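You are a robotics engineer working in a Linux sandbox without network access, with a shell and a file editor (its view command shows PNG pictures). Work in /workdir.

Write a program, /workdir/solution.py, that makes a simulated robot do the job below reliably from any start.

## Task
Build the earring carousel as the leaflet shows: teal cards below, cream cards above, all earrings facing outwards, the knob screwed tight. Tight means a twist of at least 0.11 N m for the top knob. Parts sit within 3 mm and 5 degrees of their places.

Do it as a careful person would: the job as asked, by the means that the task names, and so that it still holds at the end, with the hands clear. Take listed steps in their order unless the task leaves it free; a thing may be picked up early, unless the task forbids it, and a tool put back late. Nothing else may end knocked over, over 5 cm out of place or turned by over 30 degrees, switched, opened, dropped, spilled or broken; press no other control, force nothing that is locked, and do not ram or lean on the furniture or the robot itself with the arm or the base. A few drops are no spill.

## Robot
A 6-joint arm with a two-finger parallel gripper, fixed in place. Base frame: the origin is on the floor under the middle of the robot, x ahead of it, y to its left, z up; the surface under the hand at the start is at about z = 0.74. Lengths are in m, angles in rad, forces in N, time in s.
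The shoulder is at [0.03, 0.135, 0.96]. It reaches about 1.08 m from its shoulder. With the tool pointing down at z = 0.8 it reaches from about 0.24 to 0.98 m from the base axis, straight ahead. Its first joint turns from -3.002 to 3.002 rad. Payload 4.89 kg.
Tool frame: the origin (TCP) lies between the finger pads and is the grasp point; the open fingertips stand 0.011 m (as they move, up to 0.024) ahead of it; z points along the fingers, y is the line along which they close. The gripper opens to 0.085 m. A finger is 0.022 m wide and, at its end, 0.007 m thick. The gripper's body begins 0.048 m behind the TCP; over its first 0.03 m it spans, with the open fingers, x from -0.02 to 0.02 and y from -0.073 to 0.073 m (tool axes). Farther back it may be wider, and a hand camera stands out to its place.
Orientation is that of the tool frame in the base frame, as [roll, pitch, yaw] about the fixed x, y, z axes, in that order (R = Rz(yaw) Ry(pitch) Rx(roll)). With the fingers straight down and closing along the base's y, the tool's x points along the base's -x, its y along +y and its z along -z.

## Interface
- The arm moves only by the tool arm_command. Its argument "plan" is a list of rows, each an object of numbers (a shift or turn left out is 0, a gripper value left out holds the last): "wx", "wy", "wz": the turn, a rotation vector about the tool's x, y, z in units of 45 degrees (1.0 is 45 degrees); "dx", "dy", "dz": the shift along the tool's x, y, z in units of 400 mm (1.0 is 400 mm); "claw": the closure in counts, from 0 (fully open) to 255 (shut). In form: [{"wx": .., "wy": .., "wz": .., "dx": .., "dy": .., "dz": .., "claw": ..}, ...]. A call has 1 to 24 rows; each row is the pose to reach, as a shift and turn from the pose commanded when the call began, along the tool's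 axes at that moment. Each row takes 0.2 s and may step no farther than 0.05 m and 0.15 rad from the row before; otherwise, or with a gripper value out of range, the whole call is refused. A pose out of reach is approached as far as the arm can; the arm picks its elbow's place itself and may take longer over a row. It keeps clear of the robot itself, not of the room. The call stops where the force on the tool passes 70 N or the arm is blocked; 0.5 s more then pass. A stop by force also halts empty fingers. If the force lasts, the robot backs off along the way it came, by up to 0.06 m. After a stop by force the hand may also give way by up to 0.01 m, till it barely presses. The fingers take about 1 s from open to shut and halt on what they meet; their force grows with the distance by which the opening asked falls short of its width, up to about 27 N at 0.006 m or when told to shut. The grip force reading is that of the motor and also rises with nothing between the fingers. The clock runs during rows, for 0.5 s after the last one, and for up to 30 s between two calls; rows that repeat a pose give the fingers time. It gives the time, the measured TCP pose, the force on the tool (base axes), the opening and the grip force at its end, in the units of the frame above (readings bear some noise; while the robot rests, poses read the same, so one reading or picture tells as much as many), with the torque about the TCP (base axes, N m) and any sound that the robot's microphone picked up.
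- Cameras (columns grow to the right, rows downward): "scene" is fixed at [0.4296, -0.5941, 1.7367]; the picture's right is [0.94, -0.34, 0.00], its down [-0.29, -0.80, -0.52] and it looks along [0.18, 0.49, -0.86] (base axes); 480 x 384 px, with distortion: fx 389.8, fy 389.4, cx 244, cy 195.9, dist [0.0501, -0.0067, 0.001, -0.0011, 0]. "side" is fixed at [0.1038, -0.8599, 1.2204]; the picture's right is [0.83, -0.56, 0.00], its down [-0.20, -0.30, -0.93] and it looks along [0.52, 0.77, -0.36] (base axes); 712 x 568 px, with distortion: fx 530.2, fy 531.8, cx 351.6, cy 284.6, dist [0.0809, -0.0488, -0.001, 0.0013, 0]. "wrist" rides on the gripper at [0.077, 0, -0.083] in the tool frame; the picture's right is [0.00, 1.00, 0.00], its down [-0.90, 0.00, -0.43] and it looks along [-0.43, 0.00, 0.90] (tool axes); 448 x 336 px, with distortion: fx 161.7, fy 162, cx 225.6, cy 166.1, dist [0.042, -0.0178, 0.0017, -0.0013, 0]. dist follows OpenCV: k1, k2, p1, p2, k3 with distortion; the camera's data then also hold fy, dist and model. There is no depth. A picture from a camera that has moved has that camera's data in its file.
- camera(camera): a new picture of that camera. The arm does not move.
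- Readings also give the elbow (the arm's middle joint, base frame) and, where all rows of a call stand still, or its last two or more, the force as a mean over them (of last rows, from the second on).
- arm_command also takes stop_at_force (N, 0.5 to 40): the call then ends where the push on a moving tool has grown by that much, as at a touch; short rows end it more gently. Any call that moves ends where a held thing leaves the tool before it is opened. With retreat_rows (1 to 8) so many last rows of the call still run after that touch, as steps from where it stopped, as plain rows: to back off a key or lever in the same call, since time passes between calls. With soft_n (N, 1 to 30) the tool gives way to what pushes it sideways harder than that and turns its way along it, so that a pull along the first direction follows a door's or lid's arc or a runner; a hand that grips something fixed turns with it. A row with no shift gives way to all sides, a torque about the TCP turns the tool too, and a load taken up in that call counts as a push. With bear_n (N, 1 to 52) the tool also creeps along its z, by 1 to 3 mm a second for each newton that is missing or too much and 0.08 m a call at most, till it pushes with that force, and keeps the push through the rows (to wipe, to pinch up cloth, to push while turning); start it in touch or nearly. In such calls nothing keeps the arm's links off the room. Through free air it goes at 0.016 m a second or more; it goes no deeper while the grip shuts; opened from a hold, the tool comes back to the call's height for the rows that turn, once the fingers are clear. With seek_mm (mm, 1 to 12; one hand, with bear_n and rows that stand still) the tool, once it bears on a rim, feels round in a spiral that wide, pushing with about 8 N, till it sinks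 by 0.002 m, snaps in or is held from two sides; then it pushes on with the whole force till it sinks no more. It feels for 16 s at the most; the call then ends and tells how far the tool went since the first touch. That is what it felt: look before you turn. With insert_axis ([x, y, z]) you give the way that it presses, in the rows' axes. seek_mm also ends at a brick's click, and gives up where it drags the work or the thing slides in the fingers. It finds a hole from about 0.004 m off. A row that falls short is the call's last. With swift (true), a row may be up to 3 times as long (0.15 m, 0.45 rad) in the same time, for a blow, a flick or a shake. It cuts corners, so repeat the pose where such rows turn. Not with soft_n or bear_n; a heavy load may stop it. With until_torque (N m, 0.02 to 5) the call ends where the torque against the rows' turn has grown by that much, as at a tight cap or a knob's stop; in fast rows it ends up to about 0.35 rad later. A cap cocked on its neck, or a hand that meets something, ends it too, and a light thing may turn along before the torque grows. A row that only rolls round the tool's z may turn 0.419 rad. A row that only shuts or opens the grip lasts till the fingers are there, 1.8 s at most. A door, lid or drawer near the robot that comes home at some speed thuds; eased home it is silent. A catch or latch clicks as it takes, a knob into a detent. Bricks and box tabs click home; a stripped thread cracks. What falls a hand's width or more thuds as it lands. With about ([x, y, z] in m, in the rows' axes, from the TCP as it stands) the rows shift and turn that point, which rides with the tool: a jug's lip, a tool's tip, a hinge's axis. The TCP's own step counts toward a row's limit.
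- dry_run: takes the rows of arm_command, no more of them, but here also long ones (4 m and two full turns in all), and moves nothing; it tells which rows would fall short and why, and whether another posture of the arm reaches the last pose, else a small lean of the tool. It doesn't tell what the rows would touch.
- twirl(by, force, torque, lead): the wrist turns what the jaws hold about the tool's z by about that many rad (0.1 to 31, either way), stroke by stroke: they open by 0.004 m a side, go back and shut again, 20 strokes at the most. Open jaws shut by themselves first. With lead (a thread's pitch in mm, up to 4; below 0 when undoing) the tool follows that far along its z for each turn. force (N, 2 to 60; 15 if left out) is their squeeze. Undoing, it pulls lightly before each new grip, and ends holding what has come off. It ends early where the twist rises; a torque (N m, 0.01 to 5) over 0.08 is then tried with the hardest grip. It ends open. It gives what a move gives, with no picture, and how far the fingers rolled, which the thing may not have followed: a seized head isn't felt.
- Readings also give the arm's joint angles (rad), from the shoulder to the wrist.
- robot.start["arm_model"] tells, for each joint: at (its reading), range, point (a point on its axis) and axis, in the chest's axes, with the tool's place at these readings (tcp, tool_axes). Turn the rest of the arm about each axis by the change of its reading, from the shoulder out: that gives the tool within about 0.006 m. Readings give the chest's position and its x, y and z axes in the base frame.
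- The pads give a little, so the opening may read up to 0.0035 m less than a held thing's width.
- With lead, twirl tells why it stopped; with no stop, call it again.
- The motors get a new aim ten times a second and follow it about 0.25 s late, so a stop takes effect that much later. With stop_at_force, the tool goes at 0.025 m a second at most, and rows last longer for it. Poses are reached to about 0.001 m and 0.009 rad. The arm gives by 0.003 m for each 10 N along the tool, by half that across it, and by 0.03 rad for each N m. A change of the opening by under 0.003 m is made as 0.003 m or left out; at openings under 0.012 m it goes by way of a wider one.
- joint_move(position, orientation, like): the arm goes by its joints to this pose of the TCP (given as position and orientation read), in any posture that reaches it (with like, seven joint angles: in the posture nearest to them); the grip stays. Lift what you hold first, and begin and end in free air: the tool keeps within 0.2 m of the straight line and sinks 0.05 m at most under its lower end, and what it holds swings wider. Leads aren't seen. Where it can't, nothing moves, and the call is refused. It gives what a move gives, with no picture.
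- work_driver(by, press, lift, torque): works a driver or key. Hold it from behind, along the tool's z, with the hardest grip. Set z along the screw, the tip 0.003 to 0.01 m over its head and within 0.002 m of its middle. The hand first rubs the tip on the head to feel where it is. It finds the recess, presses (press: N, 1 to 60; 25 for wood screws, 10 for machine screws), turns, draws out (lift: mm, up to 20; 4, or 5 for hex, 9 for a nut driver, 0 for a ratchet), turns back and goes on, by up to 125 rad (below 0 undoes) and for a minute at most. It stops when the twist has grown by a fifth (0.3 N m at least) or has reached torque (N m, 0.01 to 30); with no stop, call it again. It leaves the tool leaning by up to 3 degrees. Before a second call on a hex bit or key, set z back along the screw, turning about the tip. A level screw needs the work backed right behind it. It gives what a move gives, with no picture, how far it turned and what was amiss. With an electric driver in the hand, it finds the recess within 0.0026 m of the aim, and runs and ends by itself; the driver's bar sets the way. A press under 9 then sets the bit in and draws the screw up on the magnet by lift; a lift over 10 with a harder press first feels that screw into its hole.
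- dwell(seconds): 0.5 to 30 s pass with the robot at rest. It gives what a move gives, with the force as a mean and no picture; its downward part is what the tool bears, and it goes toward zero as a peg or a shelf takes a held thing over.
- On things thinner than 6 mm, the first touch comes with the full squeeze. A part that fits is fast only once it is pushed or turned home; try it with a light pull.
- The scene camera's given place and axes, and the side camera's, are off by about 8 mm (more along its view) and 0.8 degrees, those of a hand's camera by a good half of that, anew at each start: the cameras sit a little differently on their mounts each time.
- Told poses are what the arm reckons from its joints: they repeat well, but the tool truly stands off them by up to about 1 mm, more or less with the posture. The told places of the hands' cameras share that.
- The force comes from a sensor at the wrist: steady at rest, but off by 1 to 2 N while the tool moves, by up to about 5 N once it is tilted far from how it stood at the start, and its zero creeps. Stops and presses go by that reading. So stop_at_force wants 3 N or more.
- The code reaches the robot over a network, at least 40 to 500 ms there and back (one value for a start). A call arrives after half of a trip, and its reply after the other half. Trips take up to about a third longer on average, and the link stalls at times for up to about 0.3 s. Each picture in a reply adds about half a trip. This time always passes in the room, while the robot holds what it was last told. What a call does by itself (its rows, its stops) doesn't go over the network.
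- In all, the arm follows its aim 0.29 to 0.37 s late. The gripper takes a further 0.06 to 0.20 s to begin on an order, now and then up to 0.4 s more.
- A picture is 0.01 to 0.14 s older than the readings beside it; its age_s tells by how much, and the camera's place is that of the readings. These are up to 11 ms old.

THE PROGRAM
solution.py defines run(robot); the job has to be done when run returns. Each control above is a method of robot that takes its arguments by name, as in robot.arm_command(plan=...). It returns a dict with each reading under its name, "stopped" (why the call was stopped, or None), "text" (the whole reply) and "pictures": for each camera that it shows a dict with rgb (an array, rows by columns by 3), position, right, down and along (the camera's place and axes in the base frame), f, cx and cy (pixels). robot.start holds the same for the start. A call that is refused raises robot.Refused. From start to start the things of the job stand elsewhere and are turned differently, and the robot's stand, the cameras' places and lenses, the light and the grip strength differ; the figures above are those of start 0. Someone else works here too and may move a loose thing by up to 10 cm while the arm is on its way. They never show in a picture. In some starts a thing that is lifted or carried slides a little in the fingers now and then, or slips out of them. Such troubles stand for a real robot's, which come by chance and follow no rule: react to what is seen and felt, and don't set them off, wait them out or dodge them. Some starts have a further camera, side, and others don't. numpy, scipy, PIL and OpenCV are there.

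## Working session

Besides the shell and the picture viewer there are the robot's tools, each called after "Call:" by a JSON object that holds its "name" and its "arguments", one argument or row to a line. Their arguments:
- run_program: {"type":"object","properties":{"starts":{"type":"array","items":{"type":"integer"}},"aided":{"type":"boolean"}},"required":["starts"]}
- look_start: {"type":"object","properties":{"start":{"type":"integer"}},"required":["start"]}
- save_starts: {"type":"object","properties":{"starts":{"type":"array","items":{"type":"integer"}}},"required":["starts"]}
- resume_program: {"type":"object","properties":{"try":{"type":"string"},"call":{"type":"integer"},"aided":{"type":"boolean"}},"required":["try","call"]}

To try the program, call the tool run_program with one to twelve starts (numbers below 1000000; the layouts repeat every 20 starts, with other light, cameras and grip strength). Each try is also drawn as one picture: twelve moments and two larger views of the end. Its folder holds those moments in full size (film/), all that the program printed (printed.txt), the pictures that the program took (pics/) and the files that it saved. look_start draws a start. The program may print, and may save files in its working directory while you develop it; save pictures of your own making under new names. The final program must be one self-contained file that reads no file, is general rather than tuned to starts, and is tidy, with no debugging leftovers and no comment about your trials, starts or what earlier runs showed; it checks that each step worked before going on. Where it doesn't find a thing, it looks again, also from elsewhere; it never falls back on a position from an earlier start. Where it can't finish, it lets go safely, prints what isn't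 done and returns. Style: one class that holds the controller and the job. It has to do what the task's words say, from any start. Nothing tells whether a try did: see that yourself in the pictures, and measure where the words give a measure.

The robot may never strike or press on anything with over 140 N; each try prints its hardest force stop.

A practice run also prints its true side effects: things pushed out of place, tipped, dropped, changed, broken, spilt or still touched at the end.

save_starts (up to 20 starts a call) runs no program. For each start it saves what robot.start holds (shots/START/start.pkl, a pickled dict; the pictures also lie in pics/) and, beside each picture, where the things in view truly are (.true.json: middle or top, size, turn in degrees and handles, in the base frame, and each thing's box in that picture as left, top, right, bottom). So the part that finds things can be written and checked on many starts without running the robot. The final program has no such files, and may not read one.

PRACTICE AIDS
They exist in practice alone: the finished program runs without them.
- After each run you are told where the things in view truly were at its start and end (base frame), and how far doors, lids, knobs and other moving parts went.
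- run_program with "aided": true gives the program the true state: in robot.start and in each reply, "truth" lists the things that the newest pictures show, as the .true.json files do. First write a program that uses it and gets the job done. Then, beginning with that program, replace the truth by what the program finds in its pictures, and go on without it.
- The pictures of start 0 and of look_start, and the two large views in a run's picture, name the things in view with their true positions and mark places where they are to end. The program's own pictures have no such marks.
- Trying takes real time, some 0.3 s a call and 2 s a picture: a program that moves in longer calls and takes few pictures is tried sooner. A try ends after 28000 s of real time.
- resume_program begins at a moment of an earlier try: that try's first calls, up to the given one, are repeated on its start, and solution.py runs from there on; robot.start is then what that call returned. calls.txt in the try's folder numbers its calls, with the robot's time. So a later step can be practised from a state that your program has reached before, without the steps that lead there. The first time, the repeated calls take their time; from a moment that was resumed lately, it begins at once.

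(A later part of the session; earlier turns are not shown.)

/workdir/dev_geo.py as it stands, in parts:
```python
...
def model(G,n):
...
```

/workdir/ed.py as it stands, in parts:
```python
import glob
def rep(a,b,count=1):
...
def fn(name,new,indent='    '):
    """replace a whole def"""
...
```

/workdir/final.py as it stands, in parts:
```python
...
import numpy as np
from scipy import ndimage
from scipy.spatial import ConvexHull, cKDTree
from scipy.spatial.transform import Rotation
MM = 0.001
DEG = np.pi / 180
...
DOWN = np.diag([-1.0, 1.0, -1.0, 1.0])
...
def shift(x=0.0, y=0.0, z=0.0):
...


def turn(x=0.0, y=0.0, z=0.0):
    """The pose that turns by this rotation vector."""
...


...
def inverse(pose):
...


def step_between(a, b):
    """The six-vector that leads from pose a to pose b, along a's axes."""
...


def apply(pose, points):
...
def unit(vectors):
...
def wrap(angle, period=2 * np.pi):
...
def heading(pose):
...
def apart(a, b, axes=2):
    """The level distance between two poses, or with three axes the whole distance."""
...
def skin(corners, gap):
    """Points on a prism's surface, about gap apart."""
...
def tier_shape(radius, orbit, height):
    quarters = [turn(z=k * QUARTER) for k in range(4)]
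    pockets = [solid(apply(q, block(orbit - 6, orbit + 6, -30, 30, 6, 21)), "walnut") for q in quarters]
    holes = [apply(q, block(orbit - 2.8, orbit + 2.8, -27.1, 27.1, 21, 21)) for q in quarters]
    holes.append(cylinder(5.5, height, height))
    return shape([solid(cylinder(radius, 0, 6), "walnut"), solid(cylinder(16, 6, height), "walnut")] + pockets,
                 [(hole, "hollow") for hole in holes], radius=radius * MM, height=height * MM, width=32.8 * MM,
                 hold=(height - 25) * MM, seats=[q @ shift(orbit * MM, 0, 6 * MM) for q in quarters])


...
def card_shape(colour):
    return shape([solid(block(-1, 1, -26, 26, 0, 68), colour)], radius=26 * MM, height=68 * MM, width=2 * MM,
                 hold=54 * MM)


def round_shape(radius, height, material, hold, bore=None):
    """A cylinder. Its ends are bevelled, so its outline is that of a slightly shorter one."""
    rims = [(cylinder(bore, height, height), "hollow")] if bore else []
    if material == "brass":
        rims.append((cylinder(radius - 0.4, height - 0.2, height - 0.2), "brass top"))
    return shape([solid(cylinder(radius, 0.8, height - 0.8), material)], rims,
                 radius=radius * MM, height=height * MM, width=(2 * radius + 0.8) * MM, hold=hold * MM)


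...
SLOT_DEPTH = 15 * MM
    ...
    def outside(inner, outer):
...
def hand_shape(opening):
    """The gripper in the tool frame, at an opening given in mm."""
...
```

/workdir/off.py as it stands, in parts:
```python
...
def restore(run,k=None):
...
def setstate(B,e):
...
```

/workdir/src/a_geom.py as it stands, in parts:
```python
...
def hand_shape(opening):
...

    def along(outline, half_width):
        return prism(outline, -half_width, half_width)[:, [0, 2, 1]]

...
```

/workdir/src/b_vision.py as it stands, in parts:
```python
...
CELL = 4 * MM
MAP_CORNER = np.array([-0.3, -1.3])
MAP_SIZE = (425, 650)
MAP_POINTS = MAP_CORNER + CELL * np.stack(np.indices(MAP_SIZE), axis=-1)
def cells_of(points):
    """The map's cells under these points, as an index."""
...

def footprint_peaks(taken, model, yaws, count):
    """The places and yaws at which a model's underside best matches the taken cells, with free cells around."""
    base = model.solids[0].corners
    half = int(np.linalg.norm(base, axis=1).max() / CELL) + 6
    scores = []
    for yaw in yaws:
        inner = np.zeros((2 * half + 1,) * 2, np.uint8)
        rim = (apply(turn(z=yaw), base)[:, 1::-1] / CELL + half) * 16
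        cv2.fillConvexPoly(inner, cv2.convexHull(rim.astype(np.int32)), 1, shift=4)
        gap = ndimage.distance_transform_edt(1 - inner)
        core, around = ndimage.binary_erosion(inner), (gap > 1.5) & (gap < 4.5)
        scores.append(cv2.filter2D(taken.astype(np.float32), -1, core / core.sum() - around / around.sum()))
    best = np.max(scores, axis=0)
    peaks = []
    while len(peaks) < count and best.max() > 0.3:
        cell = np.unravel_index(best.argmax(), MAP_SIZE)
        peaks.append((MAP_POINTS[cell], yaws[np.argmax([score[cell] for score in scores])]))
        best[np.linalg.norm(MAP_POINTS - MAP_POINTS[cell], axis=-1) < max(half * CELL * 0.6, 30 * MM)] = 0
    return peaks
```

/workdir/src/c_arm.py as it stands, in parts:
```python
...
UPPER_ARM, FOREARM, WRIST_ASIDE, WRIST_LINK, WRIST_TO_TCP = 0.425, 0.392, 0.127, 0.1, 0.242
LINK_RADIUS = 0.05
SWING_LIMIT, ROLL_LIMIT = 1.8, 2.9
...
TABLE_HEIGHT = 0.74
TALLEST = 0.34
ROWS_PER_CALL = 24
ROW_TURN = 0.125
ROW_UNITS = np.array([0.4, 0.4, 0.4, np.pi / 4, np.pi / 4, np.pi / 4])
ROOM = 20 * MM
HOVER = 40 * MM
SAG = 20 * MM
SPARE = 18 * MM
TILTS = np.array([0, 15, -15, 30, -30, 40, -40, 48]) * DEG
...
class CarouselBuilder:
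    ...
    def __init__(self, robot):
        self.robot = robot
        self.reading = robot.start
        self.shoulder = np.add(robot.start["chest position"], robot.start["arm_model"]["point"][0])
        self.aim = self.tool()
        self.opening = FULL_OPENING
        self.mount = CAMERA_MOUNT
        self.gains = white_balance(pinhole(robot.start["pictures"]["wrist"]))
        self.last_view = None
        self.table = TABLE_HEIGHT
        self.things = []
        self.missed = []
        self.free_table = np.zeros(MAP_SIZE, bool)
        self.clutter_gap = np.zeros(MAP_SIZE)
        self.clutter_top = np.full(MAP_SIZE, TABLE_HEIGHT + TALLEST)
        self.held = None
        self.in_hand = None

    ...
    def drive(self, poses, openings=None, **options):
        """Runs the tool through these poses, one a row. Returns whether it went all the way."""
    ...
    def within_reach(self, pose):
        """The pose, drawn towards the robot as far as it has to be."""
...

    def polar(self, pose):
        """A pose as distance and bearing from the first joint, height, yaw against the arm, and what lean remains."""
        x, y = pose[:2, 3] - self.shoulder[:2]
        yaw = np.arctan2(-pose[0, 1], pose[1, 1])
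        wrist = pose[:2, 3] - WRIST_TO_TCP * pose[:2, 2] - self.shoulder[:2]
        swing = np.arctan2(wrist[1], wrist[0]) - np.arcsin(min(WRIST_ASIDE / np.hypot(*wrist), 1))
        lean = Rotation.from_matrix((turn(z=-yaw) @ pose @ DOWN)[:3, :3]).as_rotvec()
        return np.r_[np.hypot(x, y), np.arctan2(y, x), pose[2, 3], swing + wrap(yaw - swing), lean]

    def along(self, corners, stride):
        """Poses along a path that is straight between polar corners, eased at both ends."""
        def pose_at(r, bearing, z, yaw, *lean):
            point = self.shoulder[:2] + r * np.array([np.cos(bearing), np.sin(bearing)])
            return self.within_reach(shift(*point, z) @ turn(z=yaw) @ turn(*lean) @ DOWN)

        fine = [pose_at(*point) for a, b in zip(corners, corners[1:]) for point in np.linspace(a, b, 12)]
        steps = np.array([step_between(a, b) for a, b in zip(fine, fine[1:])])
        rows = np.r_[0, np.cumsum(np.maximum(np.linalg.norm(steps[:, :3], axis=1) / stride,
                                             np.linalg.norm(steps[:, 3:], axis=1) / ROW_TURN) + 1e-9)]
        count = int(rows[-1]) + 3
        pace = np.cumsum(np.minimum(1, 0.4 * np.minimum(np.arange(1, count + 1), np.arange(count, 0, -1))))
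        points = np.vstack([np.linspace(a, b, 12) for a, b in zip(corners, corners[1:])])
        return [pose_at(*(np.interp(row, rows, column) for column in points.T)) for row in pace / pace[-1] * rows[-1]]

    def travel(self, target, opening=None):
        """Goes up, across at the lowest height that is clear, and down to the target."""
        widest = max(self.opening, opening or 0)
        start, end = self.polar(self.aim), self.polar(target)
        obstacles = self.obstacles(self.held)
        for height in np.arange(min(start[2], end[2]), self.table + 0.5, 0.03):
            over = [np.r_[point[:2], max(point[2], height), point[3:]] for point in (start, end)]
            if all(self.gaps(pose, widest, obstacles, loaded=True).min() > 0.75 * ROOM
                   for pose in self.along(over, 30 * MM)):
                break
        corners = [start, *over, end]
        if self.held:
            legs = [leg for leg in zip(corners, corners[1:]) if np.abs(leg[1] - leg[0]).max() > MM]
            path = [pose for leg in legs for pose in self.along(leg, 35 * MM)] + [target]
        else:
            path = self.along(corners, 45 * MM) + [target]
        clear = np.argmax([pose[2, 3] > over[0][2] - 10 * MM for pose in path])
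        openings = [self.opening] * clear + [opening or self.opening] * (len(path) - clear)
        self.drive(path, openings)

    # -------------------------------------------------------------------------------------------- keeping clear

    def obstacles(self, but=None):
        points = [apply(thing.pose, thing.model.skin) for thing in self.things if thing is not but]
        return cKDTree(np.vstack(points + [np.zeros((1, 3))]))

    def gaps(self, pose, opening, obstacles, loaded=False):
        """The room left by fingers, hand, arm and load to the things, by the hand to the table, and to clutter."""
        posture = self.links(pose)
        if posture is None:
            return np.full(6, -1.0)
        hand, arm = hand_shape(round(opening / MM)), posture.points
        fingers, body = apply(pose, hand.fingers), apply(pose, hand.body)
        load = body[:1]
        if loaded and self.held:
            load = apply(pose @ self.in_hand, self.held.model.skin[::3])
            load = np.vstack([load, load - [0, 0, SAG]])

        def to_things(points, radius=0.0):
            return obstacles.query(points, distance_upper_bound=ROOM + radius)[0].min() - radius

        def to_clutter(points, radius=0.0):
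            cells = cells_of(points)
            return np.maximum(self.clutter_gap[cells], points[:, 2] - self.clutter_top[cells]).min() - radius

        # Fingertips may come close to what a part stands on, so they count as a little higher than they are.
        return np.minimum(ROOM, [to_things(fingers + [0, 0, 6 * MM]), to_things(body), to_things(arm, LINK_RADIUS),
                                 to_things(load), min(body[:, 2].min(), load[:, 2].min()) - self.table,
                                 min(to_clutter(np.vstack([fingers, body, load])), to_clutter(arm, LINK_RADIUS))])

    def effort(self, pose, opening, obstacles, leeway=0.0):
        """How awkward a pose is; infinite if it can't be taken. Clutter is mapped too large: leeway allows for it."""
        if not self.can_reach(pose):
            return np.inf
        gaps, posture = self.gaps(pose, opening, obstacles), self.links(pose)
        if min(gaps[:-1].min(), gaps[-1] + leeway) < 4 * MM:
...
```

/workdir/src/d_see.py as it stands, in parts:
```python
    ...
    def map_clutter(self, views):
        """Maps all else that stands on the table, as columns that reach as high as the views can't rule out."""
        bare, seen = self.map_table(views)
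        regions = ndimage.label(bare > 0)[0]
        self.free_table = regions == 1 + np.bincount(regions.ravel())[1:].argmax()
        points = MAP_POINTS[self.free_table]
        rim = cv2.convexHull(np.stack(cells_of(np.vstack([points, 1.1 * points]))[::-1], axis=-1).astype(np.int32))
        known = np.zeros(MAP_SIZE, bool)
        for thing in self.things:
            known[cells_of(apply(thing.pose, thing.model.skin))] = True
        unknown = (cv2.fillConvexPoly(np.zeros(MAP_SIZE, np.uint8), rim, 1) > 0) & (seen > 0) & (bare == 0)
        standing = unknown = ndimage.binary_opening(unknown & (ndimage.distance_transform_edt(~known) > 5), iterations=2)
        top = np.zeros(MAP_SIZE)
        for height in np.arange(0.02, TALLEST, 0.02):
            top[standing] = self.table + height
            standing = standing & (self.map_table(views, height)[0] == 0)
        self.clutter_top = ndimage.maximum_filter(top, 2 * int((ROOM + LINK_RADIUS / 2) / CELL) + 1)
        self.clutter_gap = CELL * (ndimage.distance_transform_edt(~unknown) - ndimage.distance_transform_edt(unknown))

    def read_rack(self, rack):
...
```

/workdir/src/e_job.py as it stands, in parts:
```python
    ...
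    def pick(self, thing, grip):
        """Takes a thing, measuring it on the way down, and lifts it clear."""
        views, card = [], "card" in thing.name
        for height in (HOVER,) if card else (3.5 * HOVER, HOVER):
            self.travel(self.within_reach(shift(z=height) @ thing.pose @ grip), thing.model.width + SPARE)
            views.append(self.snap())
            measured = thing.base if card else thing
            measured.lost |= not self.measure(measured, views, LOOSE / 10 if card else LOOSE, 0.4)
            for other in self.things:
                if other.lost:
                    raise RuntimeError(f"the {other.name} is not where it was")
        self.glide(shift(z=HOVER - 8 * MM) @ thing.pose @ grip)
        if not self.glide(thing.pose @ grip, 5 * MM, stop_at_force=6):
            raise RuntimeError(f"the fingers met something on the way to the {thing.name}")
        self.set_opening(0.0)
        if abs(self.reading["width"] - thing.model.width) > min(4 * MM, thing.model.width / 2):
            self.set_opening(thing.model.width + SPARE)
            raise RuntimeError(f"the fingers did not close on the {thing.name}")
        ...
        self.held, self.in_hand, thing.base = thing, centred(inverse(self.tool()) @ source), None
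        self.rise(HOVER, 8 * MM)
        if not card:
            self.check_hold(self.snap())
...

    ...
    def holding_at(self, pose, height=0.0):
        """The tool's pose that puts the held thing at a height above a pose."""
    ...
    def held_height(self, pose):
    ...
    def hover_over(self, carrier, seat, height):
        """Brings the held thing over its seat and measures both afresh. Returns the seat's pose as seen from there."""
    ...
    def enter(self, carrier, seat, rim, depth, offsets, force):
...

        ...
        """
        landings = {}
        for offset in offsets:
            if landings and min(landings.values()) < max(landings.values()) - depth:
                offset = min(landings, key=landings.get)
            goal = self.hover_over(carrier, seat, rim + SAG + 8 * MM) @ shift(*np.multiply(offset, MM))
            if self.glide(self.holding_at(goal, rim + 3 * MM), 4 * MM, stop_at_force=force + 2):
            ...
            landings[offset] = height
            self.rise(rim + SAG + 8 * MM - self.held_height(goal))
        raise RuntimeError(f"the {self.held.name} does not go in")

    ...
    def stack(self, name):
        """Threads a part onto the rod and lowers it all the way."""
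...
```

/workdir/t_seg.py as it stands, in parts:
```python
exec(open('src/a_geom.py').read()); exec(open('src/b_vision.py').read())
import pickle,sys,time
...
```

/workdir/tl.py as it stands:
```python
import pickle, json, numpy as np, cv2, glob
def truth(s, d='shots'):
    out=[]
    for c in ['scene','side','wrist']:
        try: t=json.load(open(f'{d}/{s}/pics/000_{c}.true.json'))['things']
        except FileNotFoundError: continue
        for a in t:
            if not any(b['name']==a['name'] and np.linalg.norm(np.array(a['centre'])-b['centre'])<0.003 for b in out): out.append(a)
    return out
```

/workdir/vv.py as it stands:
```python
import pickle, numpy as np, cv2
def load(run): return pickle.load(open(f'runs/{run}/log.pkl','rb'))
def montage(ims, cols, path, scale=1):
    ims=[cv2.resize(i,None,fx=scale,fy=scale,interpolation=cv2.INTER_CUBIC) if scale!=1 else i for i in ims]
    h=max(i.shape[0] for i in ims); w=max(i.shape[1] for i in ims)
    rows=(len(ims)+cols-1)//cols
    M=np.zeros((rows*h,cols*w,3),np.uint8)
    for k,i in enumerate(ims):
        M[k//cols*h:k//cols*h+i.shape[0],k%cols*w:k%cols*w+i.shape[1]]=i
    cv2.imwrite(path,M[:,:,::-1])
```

View /workdir/v/a.png

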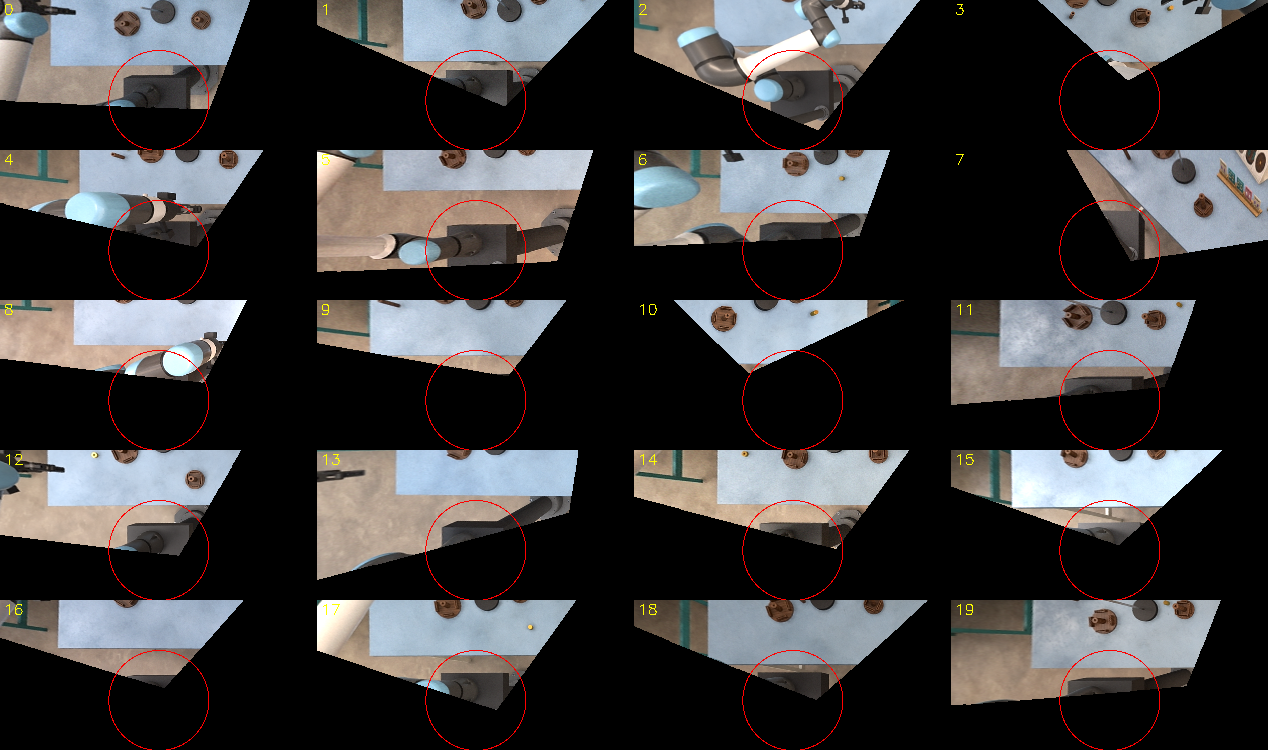

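```bash
cd /workdir && cp -r src src_016 && cat > e1.py <<'E'
from ed import *
rep("from scipy import ndimage\n","from scipy import ndimage, sparse\n")
rep('''def footprint_peaks(''','''def depth_within(mask):
    """How far inside a map's mask each cell lies; below zero outside."""
    return CELL * (ndimage.distance_transform_edt(mask) - ndimage.distance_transform_edt(~mask))


def cheapest_path(cost, start, end):
    """A smooth path between two points over a map of costs."""
    cost, points = cost[::2, ::2], MAP_POINTS[::2, ::2].reshape(-1, 2)
    nodes = np.arange(cost.size).reshape(cost.shape)
    steps = [step for step in product(range(-2, 3), repeat=2) if np.gcd(*step) == 1]
    heads = np.concatenate([nodes[2:-2, 2:-2].ravel() for _ in steps])
    tails = np.concatenate([np.roll(nodes, step, (0, 1))[2:-2, 2:-2].ravel() for step in steps])
    weights = (cost.flat[heads] + cost.flat[tails]) * np.linalg.norm(points[heads] - points[tails], axis=1)
    first, last = (np.linalg.norm(points - point, axis=1).argmin() for point in (start, end))
    before = sparse.csgraph.dijkstra(sparse.csr_matrix((weights, (heads, tails)), (cost.size,) * 2), indices=first,
                                     return_predecessors=True)[1]
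    trail = [last]
    while trail[0] != first:
        trail.insert(0, before[trail[0]])
    path = np.vstack([start, points[trail[1:-1]], end])
    for _ in range(3):
        path[1:-1] = (path[:-2] + 2 * path[1:-1] + path[2:]) / 4
    return path


def resample(points, marks, at):
    """Rows of points that lie at rising marks, interpolated at other marks."""
    return np.column_stack([np.interp(at, marks, column) for column in np.transpose(points)])


def footprint_peaks(''')
rep('''        self.clutter_gap = CELL * (ndimage.distance_transform_edt(~unknown) - ndimage.distance_transform_edt(unknown))
''','''        self.clutter_gap = -depth_within(unknown)
        self.map_edge()

    def map_edge(self):
        """Finds the table's edge that faces the robot: its middle, with x pointing off the table, and its length."""
        corners = cv2.boxPoints(cv2.minAreaRect(MAP_POINTS[self.free_table].astype(np.float32))).astype(float)
        middles = (corners + np.roll(corners, 1, axis=0)) / 2
        outward = unit(middles - corners.mean(axis=0))
        side = np.argmin(outward @ corners.mean(axis=0))
        self.edge = shift(*middles[side], self.table) @ turn(z=np.arctan2(*outward[side, ::-1]))
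        self.edge_length = np.linalg.norm(corners[side] - corners[side - 1])
''')
rep('''        self.free_table = np.zeros(MAP_SIZE, bool)
''','''        self.edge, self.edge_length = shift(-1, 0, TABLE_HEIGHT) @ turn(z=np.pi), 0.0
        self.free_table = np.zeros(MAP_SIZE, bool)
''')
rep("TALLEST = 0.34\n","TALLEST = 0.34\nPEDESTAL = np.array([0.19, 0.19, 0.8])\n")
fn('links','''
    def wrist(self, pose):
        """The wrist at a tool pose: its place from the shoulder, the arm's swing, its link's way and its roll."""
        place = pose[:3, 3] - WRIST_TO_TCP * pose[:3, 2] - self.shoulder
        swing = np.arctan2(place[1], place[0]) - np.arcsin(min(WRIST_ASIDE / np.hypot(*place[:2]), 1))
        link = np.cross(pose[:3, 2], turn(z=swing)[:3, 1])
        return place, swing, link, np.arctan2(link @ pose[:3, 1], -link @ pose[:3, 0])

    def links(self, pose):
        """The arm at a tool pose: points along its links, its stretch and its wrist's roll. None if out of reach."""
        wrist, swing, link, roll = self.wrist(pose)
        ahead, left, up = turn(z=swing)[:3, :3].T
        bend = wrist - WRIST_LINK * unit(link)
        end = bend - WRIST_ASIDE * left
        span = np.linalg.norm(end)
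        if np.hypot(*wrist[:2]) < 0.27 or np.linalg.norm(link) < 0.45 or abs(swing) > SWING_LIMIT or not 0.2 < span < 0.806:
            return None
        rise = np.arctan2(end[2], end @ ahead) + np.arccos((UPPER_ARM ** 2 + span ** 2 - FOREARM ** 2)
                                                           / (2 * UPPER_ARM * span))
        elbow = UPPER_ARM * (np.cos(rise) * ahead + np.sin(rise) * up)
        bones = [(0.135 * left, elbow + 0.135 * left), (elbow, end), (end - 0.03 * left, bend),
                 (bend - 0.03 * unit(link), wrist), (wrist - 0.03 * pose[:3, 2], wrist + 0.04 * pose[:3, 2])]
        points = np.vstack([np.linspace(a, b, int(np.linalg.norm(b - a) / 0.02) + 2) for a, b in bones])
        return SimpleNamespace(points=points + self.shoulder, span=span, roll=roll)
''')
fn('polar','''
    def polar(self, pose):
        """A pose as distance and bearing from the first joint, height, yaw as the wrist counts it, and lean."""
        x, y = pose[:2, 3] - self.shoulder[:2]
        axis = np.cross(pose[:3, 2], [0, 0, 1])
        lean = unit(axis) * np.arctan2(np.linalg.norm(axis), -pose[2, 2])
        _, swing, _, roll = self.wrist(pose)
        yaw = swing - roll + wrap(heading(turn(*-lean) @ pose @ DOWN) - swing + roll)
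        return np.r_[np.hypot(x, y), np.arctan2(y, x), pose[2, 3], yaw, apply(turn(z=-yaw), lean)[:2]]

    def from_polar(self, point):
        distance, bearing, z, yaw, *lean = point
        x, y = self.shoulder[:2] + distance * np.array([np.cos(bearing), np.sin(bearing)])
        return shift(x, y, z) @ turn(z=yaw) @ turn(*lean) @ DOWN
''')
fn('along','''
    def along(self, corners, stride):
        """Poses along a path that is straight between polar corners, eased at both ends."""
        points = resample(corners, np.arange(len(corners)), np.linspace(0, len(corners) - 1, 4 * len(corners) + 20))
        fine = [self.within_reach(self.from_polar(point)) for point in points]
        steps = np.array([step_between(a, b) for a, b in zip(fine, fine[1:])])
        rows = np.r_[0, np.cumsum(np.maximum(np.linalg.norm(steps[:, :3], axis=1) / stride,
                                             np.linalg.norm(steps[:, 3:], axis=1) / ROW_TURN) + 1e-9)]
        count = int(rows[-1]) + 3
        pace = np.cumsum(np.minimum(1, 0.4 * np.minimum(np.arange(1, count + 1), np.arange(count, 0, -1))))
        return [self.within_reach(self.from_polar(point)) for point in resample(points, rows, pace / pace[-1] * rows[-1])]

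    def route(self, thing, start, end):
        """A level path for a thing between two points that leads over bare table as far as it can."""
        room = np.minimum(self.room(thing), 0.95 - np.linalg.norm(MAP_POINTS - self.shoulder[:2], axis=-1) + 0.1)
        return cheapest_path(1 + 10 * np.maximum(1 - room / (thing.model.radius + 2.5 * ROOM), 0) ** 2, start[:2], end[:2])

    def stations(self, origin, target):
        """Polar points of the way between two poses, before heights are chosen. A load keeps over bare table."""
        start, end = self.polar(origin), self.polar(target)
        shares = np.linspace(0, 1, int(max(apart(origin, target) / 0.015, *np.abs(end - start)[3:] / 0.2)) + 3)
        halfway = (start + end) / 2
        steep, mild = sorted([start, end], key=lambda point: -np.hypot(*point[4:]))
        if np.hypot(*steep[4:]) > 60 * DEG:
            halfway[3:] = steep[3], *mild[4:]
        points = resample([start, halfway, end], [0, 0.5, 1], shares)
        if self.held and apart(origin, target) > 30 * MM:
            centre = apply(self.in_hand, self.held.model.centre)
            path = self.route(self.held, apply(origin, centre), apply(target, centre))
            lengths = np.r_[0, np.cumsum(np.linalg.norm(np.diff(path, axis=0), axis=1))]
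            points[:, 3:] = resample([start, halfway, end], [0.1, 0.5, 0.9], shares)[:, 3:]
            for point, place in zip(points, resample(path, lengths, shares * lengths[-1])):
                x, y = place - self.from_polar(point)[:2, :3] @ centre - self.shoulder[:2]
                point[:2] = np.hypot(x, y), np.arctan2(y, x)
        return points
''')
fn('travel','''
    def travel(self, target, opening=None, lift=0.0):
        """Goes to the target, rising by lift first, and on the way no higher than it takes to keep clear."""
        widest, obstacles = max(self.opening, opening or 0), self.obstacles(self.held)
        origin = self.within_reach(shift(z=lift) @ self.aim)
        ends = [(pose, self.gaps(pose, widest, obstacles, loaded=True)) for pose in (origin, target)]
        points = self.stations(origin, target)
        for point in points[1:-1]:
            pose = self.from_polar(point)
            least = np.min([np.minimum(gaps - MM + 0.15 * apart(pose, end), 0.75 * ROOM) for end, gaps in ends], axis=0)
            for point[2] in np.arange(point[2], max(point[2] + MM, self.table + 0.5), 10 * MM):
                if np.all(self.gaps(self.within_reach(self.from_polar(point)), widest, obstacles, loaded=True) > least):
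                    break
        heights = ndimage.maximum_filter1d(points[:, 2], 3)
        points[:, 2] = np.minimum(np.maximum.accumulate(heights), np.maximum.accumulate(heights[::-1])[::-1])
        path = self.along(np.vstack([self.polar(origin), points, self.polar(target)]), (35 if self.held else 45) * MM)
        path = [shift(z=height) @ self.aim for height in np.arange(lift, 0, -8 * MM)[::-1]] + path + [target]
        clear = np.argmax([pose[2, 3] > points[0, 2] - 10 * MM for pose in path])
        self.drive(path, [self.opening] * clear + [opening or self.opening] * (len(path) - clear))
''')
rep('''    def gaps(self, pose''','''    def room(self, but=None):
        """For each cell of the map, how far it is to anything but bare table; below zero inside such a thing."""
        taken = np.zeros(MAP_SIZE, np.uint8)
        for thing in self.things:
            if thing is not but and not thing.lost:
                cells = np.stack(cells_of(apply(thing.pose, thing.model.skin))[::-1], axis=-1)
                cv2.fillConvexPoly(taken, cv2.convexHull(cells.astype(np.int32)), 1)
        off_table = (MAP_POINTS - self.edge[:2, 3]) @ self.edge[:2, :2] 
        return depth_within((taken == 0) & (self.clutter_gap > 0) & (off_table[..., 0] < 0)
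                            & (np.abs(off_table[..., 1]) < self.edge_length / 2))

    def gaps(self, pose''')
rep("for thing in self.things if thing is not but]\n        return cKDTree","for thing in self.things if thing is not but and not thing.lost]\n        return cKDTree")
fn('gaps','''
    def gaps(self, pose, opening, obstacles, loaded=False):
        """The room left by fingers, hand, arm and load to the things, and by all of them to furniture and clutter."""
        posture = self.links(pose)
        if posture is None:
            return np.full(6, -1.0)
        hand, arm = hand_shape(round(opening / MM)), posture.points
        # Fingertips may come close to what a part stands on, so they count as a little higher than they are.
        fingers, body = apply(pose, hand.fingers) + [0, 0, 6 * MM], apply(pose, hand.body)
        load = body[:1]
        if loaded and self.held:
            load = apply(pose @ self.in_hand, self.held.model.skin[::3])
            load = np.vstack([load, load - [0, 0, self.held.model.sag]])

        def to_things(points, radius=0.0):
            return obstacles.query(points, distance_upper_bound=ROOM + radius)[0].min() - radius

        def to_furniture(points, radius=0.0):
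            to_table = apply(inverse(self.edge), points)[:, ::2].max(axis=1)
            return np.minimum(to_table, (np.abs(points) - PEDESTAL).max(axis=1)).min() - radius

        def to_clutter(points, radius=0.0):
            cells = cells_of(points)
            return np.maximum(self.clutter_gap[cells], points[:, 2] - self.clutter_top[cells]).min() - radius

        whole = np.vstack([fingers, body, load])
        return np.minimum(ROOM, [to_things(fingers), to_things(body), to_things(arm, LINK_RADIUS), to_things(load),
                                 *(min(to(whole), to(arm, LINK_RADIUS)) for to in (to_furniture, to_clutter))])
''')
rep("SAG = 20 * MM\n","")
rep("hold=(height - 25) * MM, seats","hold=(height - 25) * MM, sag=20 * MM, seats")
rep("                 hold=54 * MM)","                 hold=54 * MM, sag=9 * MM)")
rep("hold=hold * MM)","hold=hold * MM,\n                 sag=min(height - hold - 2, 20) * MM)")
rep("self.hover_over(carrier, seat, rim + SAG + 8 * MM)","self.hover_over(carrier, seat, hover)")
rep("self.rise(rim + SAG + 8 * MM - self.held_height(goal))","self.rise(hover - self.held_height(goal))")
rep("        landings = {}\n","        landings, hover = {}, rim + self.held.model.sag + 5 * MM\n")
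E
python3 e1.py && grep -n "SAG" src/*.py; sed -i 's/ @ self.edge\[:2, :2\] $/ @ self.edge[:2, :2]/' src/c_arm.py; sed -i 's/B.free_table,B.clutter_gap,B.clutter_top=L\[.maps.\]/B.free_table,B.clutter_gap,B.clutter_top=L["maps"]/; s/setstate(B,L\[.end.\] if k is None else L\[.views.\]\[k\]); return B/setstate(B,L["end"] if k is None else L["views"][k]); L["maps"] and B.map_edge(); return B/' off.py; tail -8 off.py
```

```text
    B.L=L
    if L['maps']: B.free_table,B.clutter_gap,B.clutter_top=L["maps"]
    setstate(B,L["end"] if k is None else L["views"][k]); L["maps"] and B.map_edge(); return B
def setstate(B,e):
    B.things=[make(n,p,b) for n,p,b in e['things']]
    for t in B.things: t.base=None if t.base is None else B.things[t.base]
    B.held=None if e['held'] is None else B.things[e['held']]; B.in_hand=e['in_hand']; B.mount=e['mount']; B.table=e['table']; B.gains=e.get('gains',B.gains); B.aim=e['aim']; B.opening=e['opening']
def view(B,k): return replay(B,B.L['views'][k])
```

```bash
cd /workdir && cat > e1.py <<'E'
from ed import *
rep('''    def travel(self, target, opening=None, lift=0.0):
        """Goes to the target, rising by lift first, and on the way no higher than it takes to keep clear."""
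        widest, obstacles = max(self.opening, opening or 0), self.obstacles(self.held)
        origin = self.within_reach(shift(z=lift) @ self.aim)
        ends = [(pose, self.gaps(pose, widest, obstacles, loaded=True)) for pose in (origin, target)]
        points = self.stations(origin, target)
''','''    def travel(self, target, opening=None):
        """Goes to the target, on the way no higher than it takes to keep clear."""
        widest, obstacles = max(self.opening, opening or 0), self.obstacles(self.held)
        ends = [(pose, self.gaps(pose, widest, obstacles, loaded=True)) for pose in (self.aim, target)]
        points = self.stations(self.aim, target)
''')
rep('''        path = self.along(np.vstack([self.polar(origin), points, self.polar(target)]), (35 if self.held else 45) * MM)
        path = [shift(z=height) @ self.aim for height in np.arange(lift, 0, -8 * MM)[::-1]] + path + [target]
''','''        corners = np.vstack([self.polar(self.aim), points, self.polar(target)])
        path = self.along(corners, (35 if self.held else 45) * MM) + [target]
''')
rep("        self.rise(HOVER, 8 * MM)\n","        self.rise(SLOT_DEPTH + thing.model.sag + 5 * MM if card else HOVER, 8 * MM)\n")
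E
python3 e1.py; cat > t10.py <<'E'
exec(open('off.py').read())
run=sys.argv[1]
B=restore(run); L=B.L; ims=[]; print(B.edge[:3,3],heading(B.edge)/DEG,B.edge_length)
for k,e in enumerate(L['views']):
    if e['tag']!='hover_over' or L['views'][k-1]['tag']=='hover_over': continue
    j=k-1
    while L['views'][j]['held'] is not None: j-=1
    setstate(B,L['views'][j]); src=B.things[e['held']].pose.copy()
    setstate(B,e); t=B.held; card='card' in t.name
    B.aim=B.holding_at(src,0.029 if card else 0.04); B.opening=0.0
    tgt=shift(z=t.model.sag+0.005-0.028)@e['aim']
    P=[]; B.drive=lambda poses,o=None,**kw:P.extend(poses)
    t0=time.time(); B.travel(tgt); t0=time.time()-t0
    ob=B.obstacles(t); G=np.array([B.gaps(p,0,ob,True) for p in P])
    C=np.array([apply(p@B.in_hand,[0,0,0]) for p in P]); room=B.room(t)
    over=room[cells_of(C)]<0.015
    st=np.array([step_between(a,b) for a,b in zip([B.aim]+P,P)])
    print(t.name,len(P),'over',over.sum(),'cpu %.1f'%t0,'gaps',G.min(0)*1e3,'step',np.linalg.norm(st[:,:3],axis=1).max().round(3),np.linalg.norm(st[:,3:],axis=1).max().round(3),'z',((C[:,2]-0.74)*1e3).astype(int))
    im=np.zeros(MAP_SIZE+(3,),np.uint8); im[room>0]=(80,110,160)
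    im=cv2.resize(im,None,fx=2,fy=2,interpolation=cv2.INTER_NEAREST)
    for c in C:
        q=(c[:2]-MAP_CORNER)/CELL*2; cv2.circle(im,(int(q[1]),int(q[0])),2,(255,int(np.clip((c[2]-.74)*1100,0,255)),0),-1)
    ims.append(im[::-1,::-1][200:520,420:900].copy()[::3//2,::1])
montage([cv2.resize(i,None,fx=.65,fy=.65,interpolation=cv2.INTER_AREA) for i in ims],4,'v/a.png')
E
python3 t10.py 016_start10
```

```text
[0.22 0.2  0.74] -179.99999904712755 1.2959997355937958Traceback (most recent call last):
  File "/workdir/t10.py", line 13, in <module>
    t0=time.time(); B.travel(tgt); t0=time.time()-t0
                    ~~~~~~~~^^^^^
  File "cls", line 171, in travel
  File "cls", line 210, in gaps
AttributeError: 'NoneType' object has no attribute 'fingers'
```

View /workdir/v/a.png

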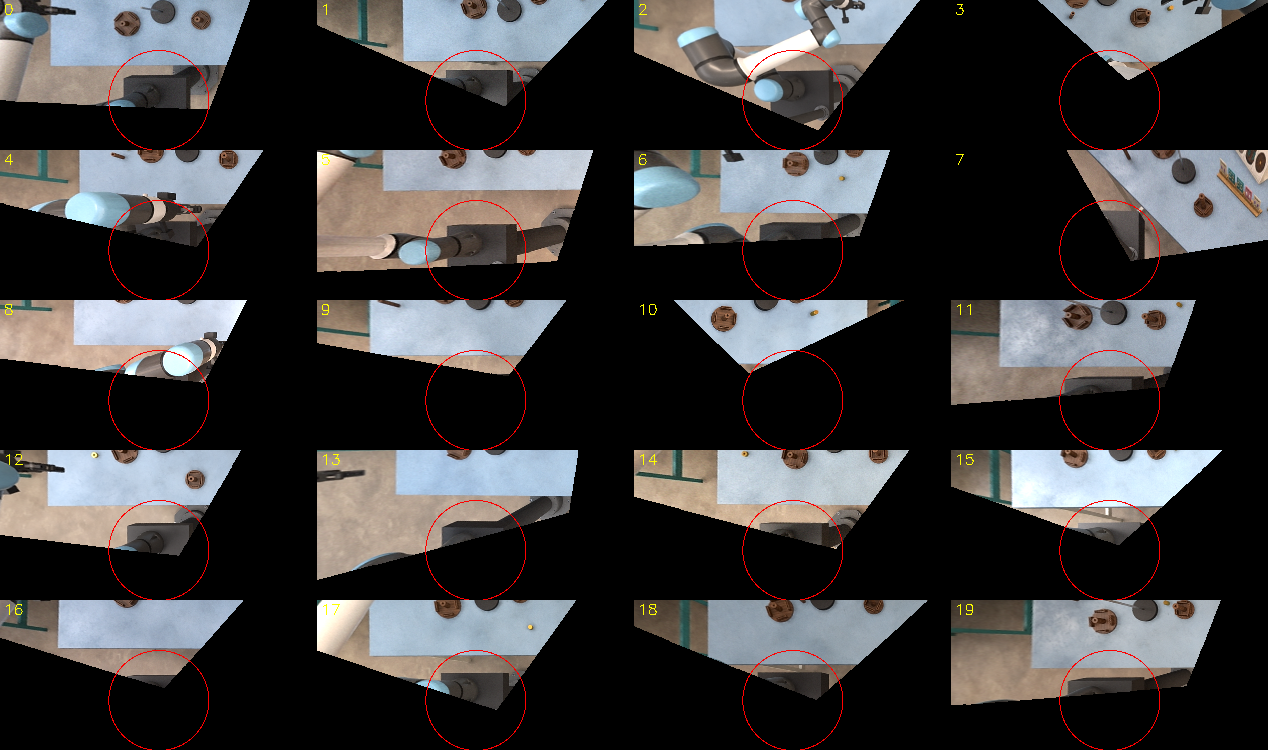

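```bash
cd /workdir && python3 - <<'E'
import re
s=open('src/a_geom.py').read()
i=s.index('    def along(self, corners, stride):'); j=s.index('        return points\n',i)+len('        return points\n')
new=s[i:j]
old=open('src_016/a_geom.py').read()
k=old.index('    def along(outline, half_width):')
s=s[:i]+old[k:].replace('def along(','def lengthwise(').replace('        along([','        lengthwise([')
open('src/a_geom.py','w').write(s)
from ed import *
fn('along',new)
E
diff src/a_geom.py src_016/a_geom.py; python3 t10.py 016_start10
```

```text
13c13
< from scipy import ndimage, sparse
---
> from scipy import ndimage
137c137
<                  hold=(height - 25) * MM, sag=20 * MM, seats=[q @ shift(orbit * MM, 0, 6 * MM) for q in quarters])
---
>                  hold=(height - 25) * MM, seats=[q @ shift(orbit * MM, 0, 6 * MM) for q in quarters])
149c149
<                  hold=54 * MM, sag=9 * MM)
---
>                  hold=54 * MM)
158,159c158
<                  radius=radius * MM, height=height * MM, width=(2 * radius + 0.8) * MM, hold=hold * MM,
<                  sag=min(height - hold - 2, 20) * MM)
---
>                  radius=radius * MM, height=height * MM, width=(2 * radius + 0.8) * MM, hold=hold * MM)
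206c205
<     def lengthwise(outline, half_width):
---
>     def along(outline, half_width):
224,225c223,224
<         lengthwise([(77, -118), (100, -107), (90, -84), (63, -97)], 14),
<         lengthwise([(36, -130), (72, -114), (68, -104), (36, -119)], 6))]
---
>         along([(77, -118), (100, -107), (90, -84), (63, -97)], 14),
>         along([(36, -130), (72, -114), (68, -104), (36, -119)], 6))]
[0.22 0.2  0.74] -179.99999904712755 1.2959997355937958
ring 13 over 6 cpu 0.3 gaps [18.78 20.   20.    5.78 20.   20.  ] step 0.033 0.005 z [ 52  68  86 103 121 140 158 176 199 219 219 213 213]
large tier 15 over 5 cpu 0.3 gaps [20.   20.   20.    4.89 20.   20.  ] step 0.033 0.032 z [ 51  65  82 100 117 135 153 178 210 237 240 239 238 227 227]
teal card 20 over 5 cpu 0.3 gaps [20.   16.76 20.    5.11 20.   20.  ] step 0.033 0.025 z [37 38 40 41 43 44 45 47 48 50 51 52 54 55 56 58 59 60 60 60]
teal card 20 over 5 cpu 0.2 gaps [20.   16.48 20.    5.11 20.   20.  ] step 0.025 0.118 z [38 41 42 43 44 45 47 48 49 50 51 53 54 55 56 57 58 60 60 60]
teal card 26 over 9 cpu 0.2 gaps [20.   17.09 20.    5.   20.   20.  ] step 0.014 0.12 z [39 40 41 42 43 44 45 46 47 47 48 49 50 51 52 53 54 54 55 56 57 58 59 60 60 60]
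teal card 16 over 6 cpu 0.3 gaps [20.   16.74 20.    5.03 20.   20.  ] step 0.032 0.114 z [ 39  41  43  66  97 129 137 137 127 106 104 104  84  71  60  60]
spacer 20 over 5 cpu 0.2 gaps [20.  20.  20.   5.7 20.  20. ] step 0.033 0.007 z [ 47  56  67  78  89 100 111 122 133 144 156 167 178 189 200 211 228 232 227 227]
small tier 13 over 6 cpu 0.3 gaps [20.   20.   20.    5.17 20.   20.  ] step 0.033 0.031 z [ 52  71  94 125 141 158 191 223 244 241 237 227 227]
knob 15 over 6 cpu 0.2 gaps [20.   20.   20.    6.65 20.   20.  ] step 0.032 0.007 z [ 50  62  76  91 106 121 136 151 166 181 197 218 221 219 219]
cream card 18 over 6 cpu 0.2 gaps [20.   20.   20.    5.03 20.   20.  ] step 0.033 0.027 z [ 42  49  56  64  72  80  87  95 103 111 119 126 134 142 150 155 155 155]
cream card 21 over 6 cpu 0.2 gaps [20.   20.   20.    5.03 20.   20.  ] step 0.034 0.087 z [ 43  49  55  62  68  75  81  88  94 101 107 114 120 127 133 140 147 153 155 155 155]
cream card 28 over 7 cpu 0.2 gaps [19.94 20.   20.    5.   20.   20.  ] step 0.026 0.118 z [ 44  51  57  61  65  69  74  78  82  86  90  94  98 103 107 111 115 119 123 127 132 136 140 144 149 155 155 155]
cream card 21 over 8 cpu 0.2 gaps [20.   20.   20.    5.04 20.   20.  ] step 0.023 0.118 z [ 47  56  64  70  76  82  98 113 118 120 120 120 122 127 132 138 143 150 155 155 155]
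```

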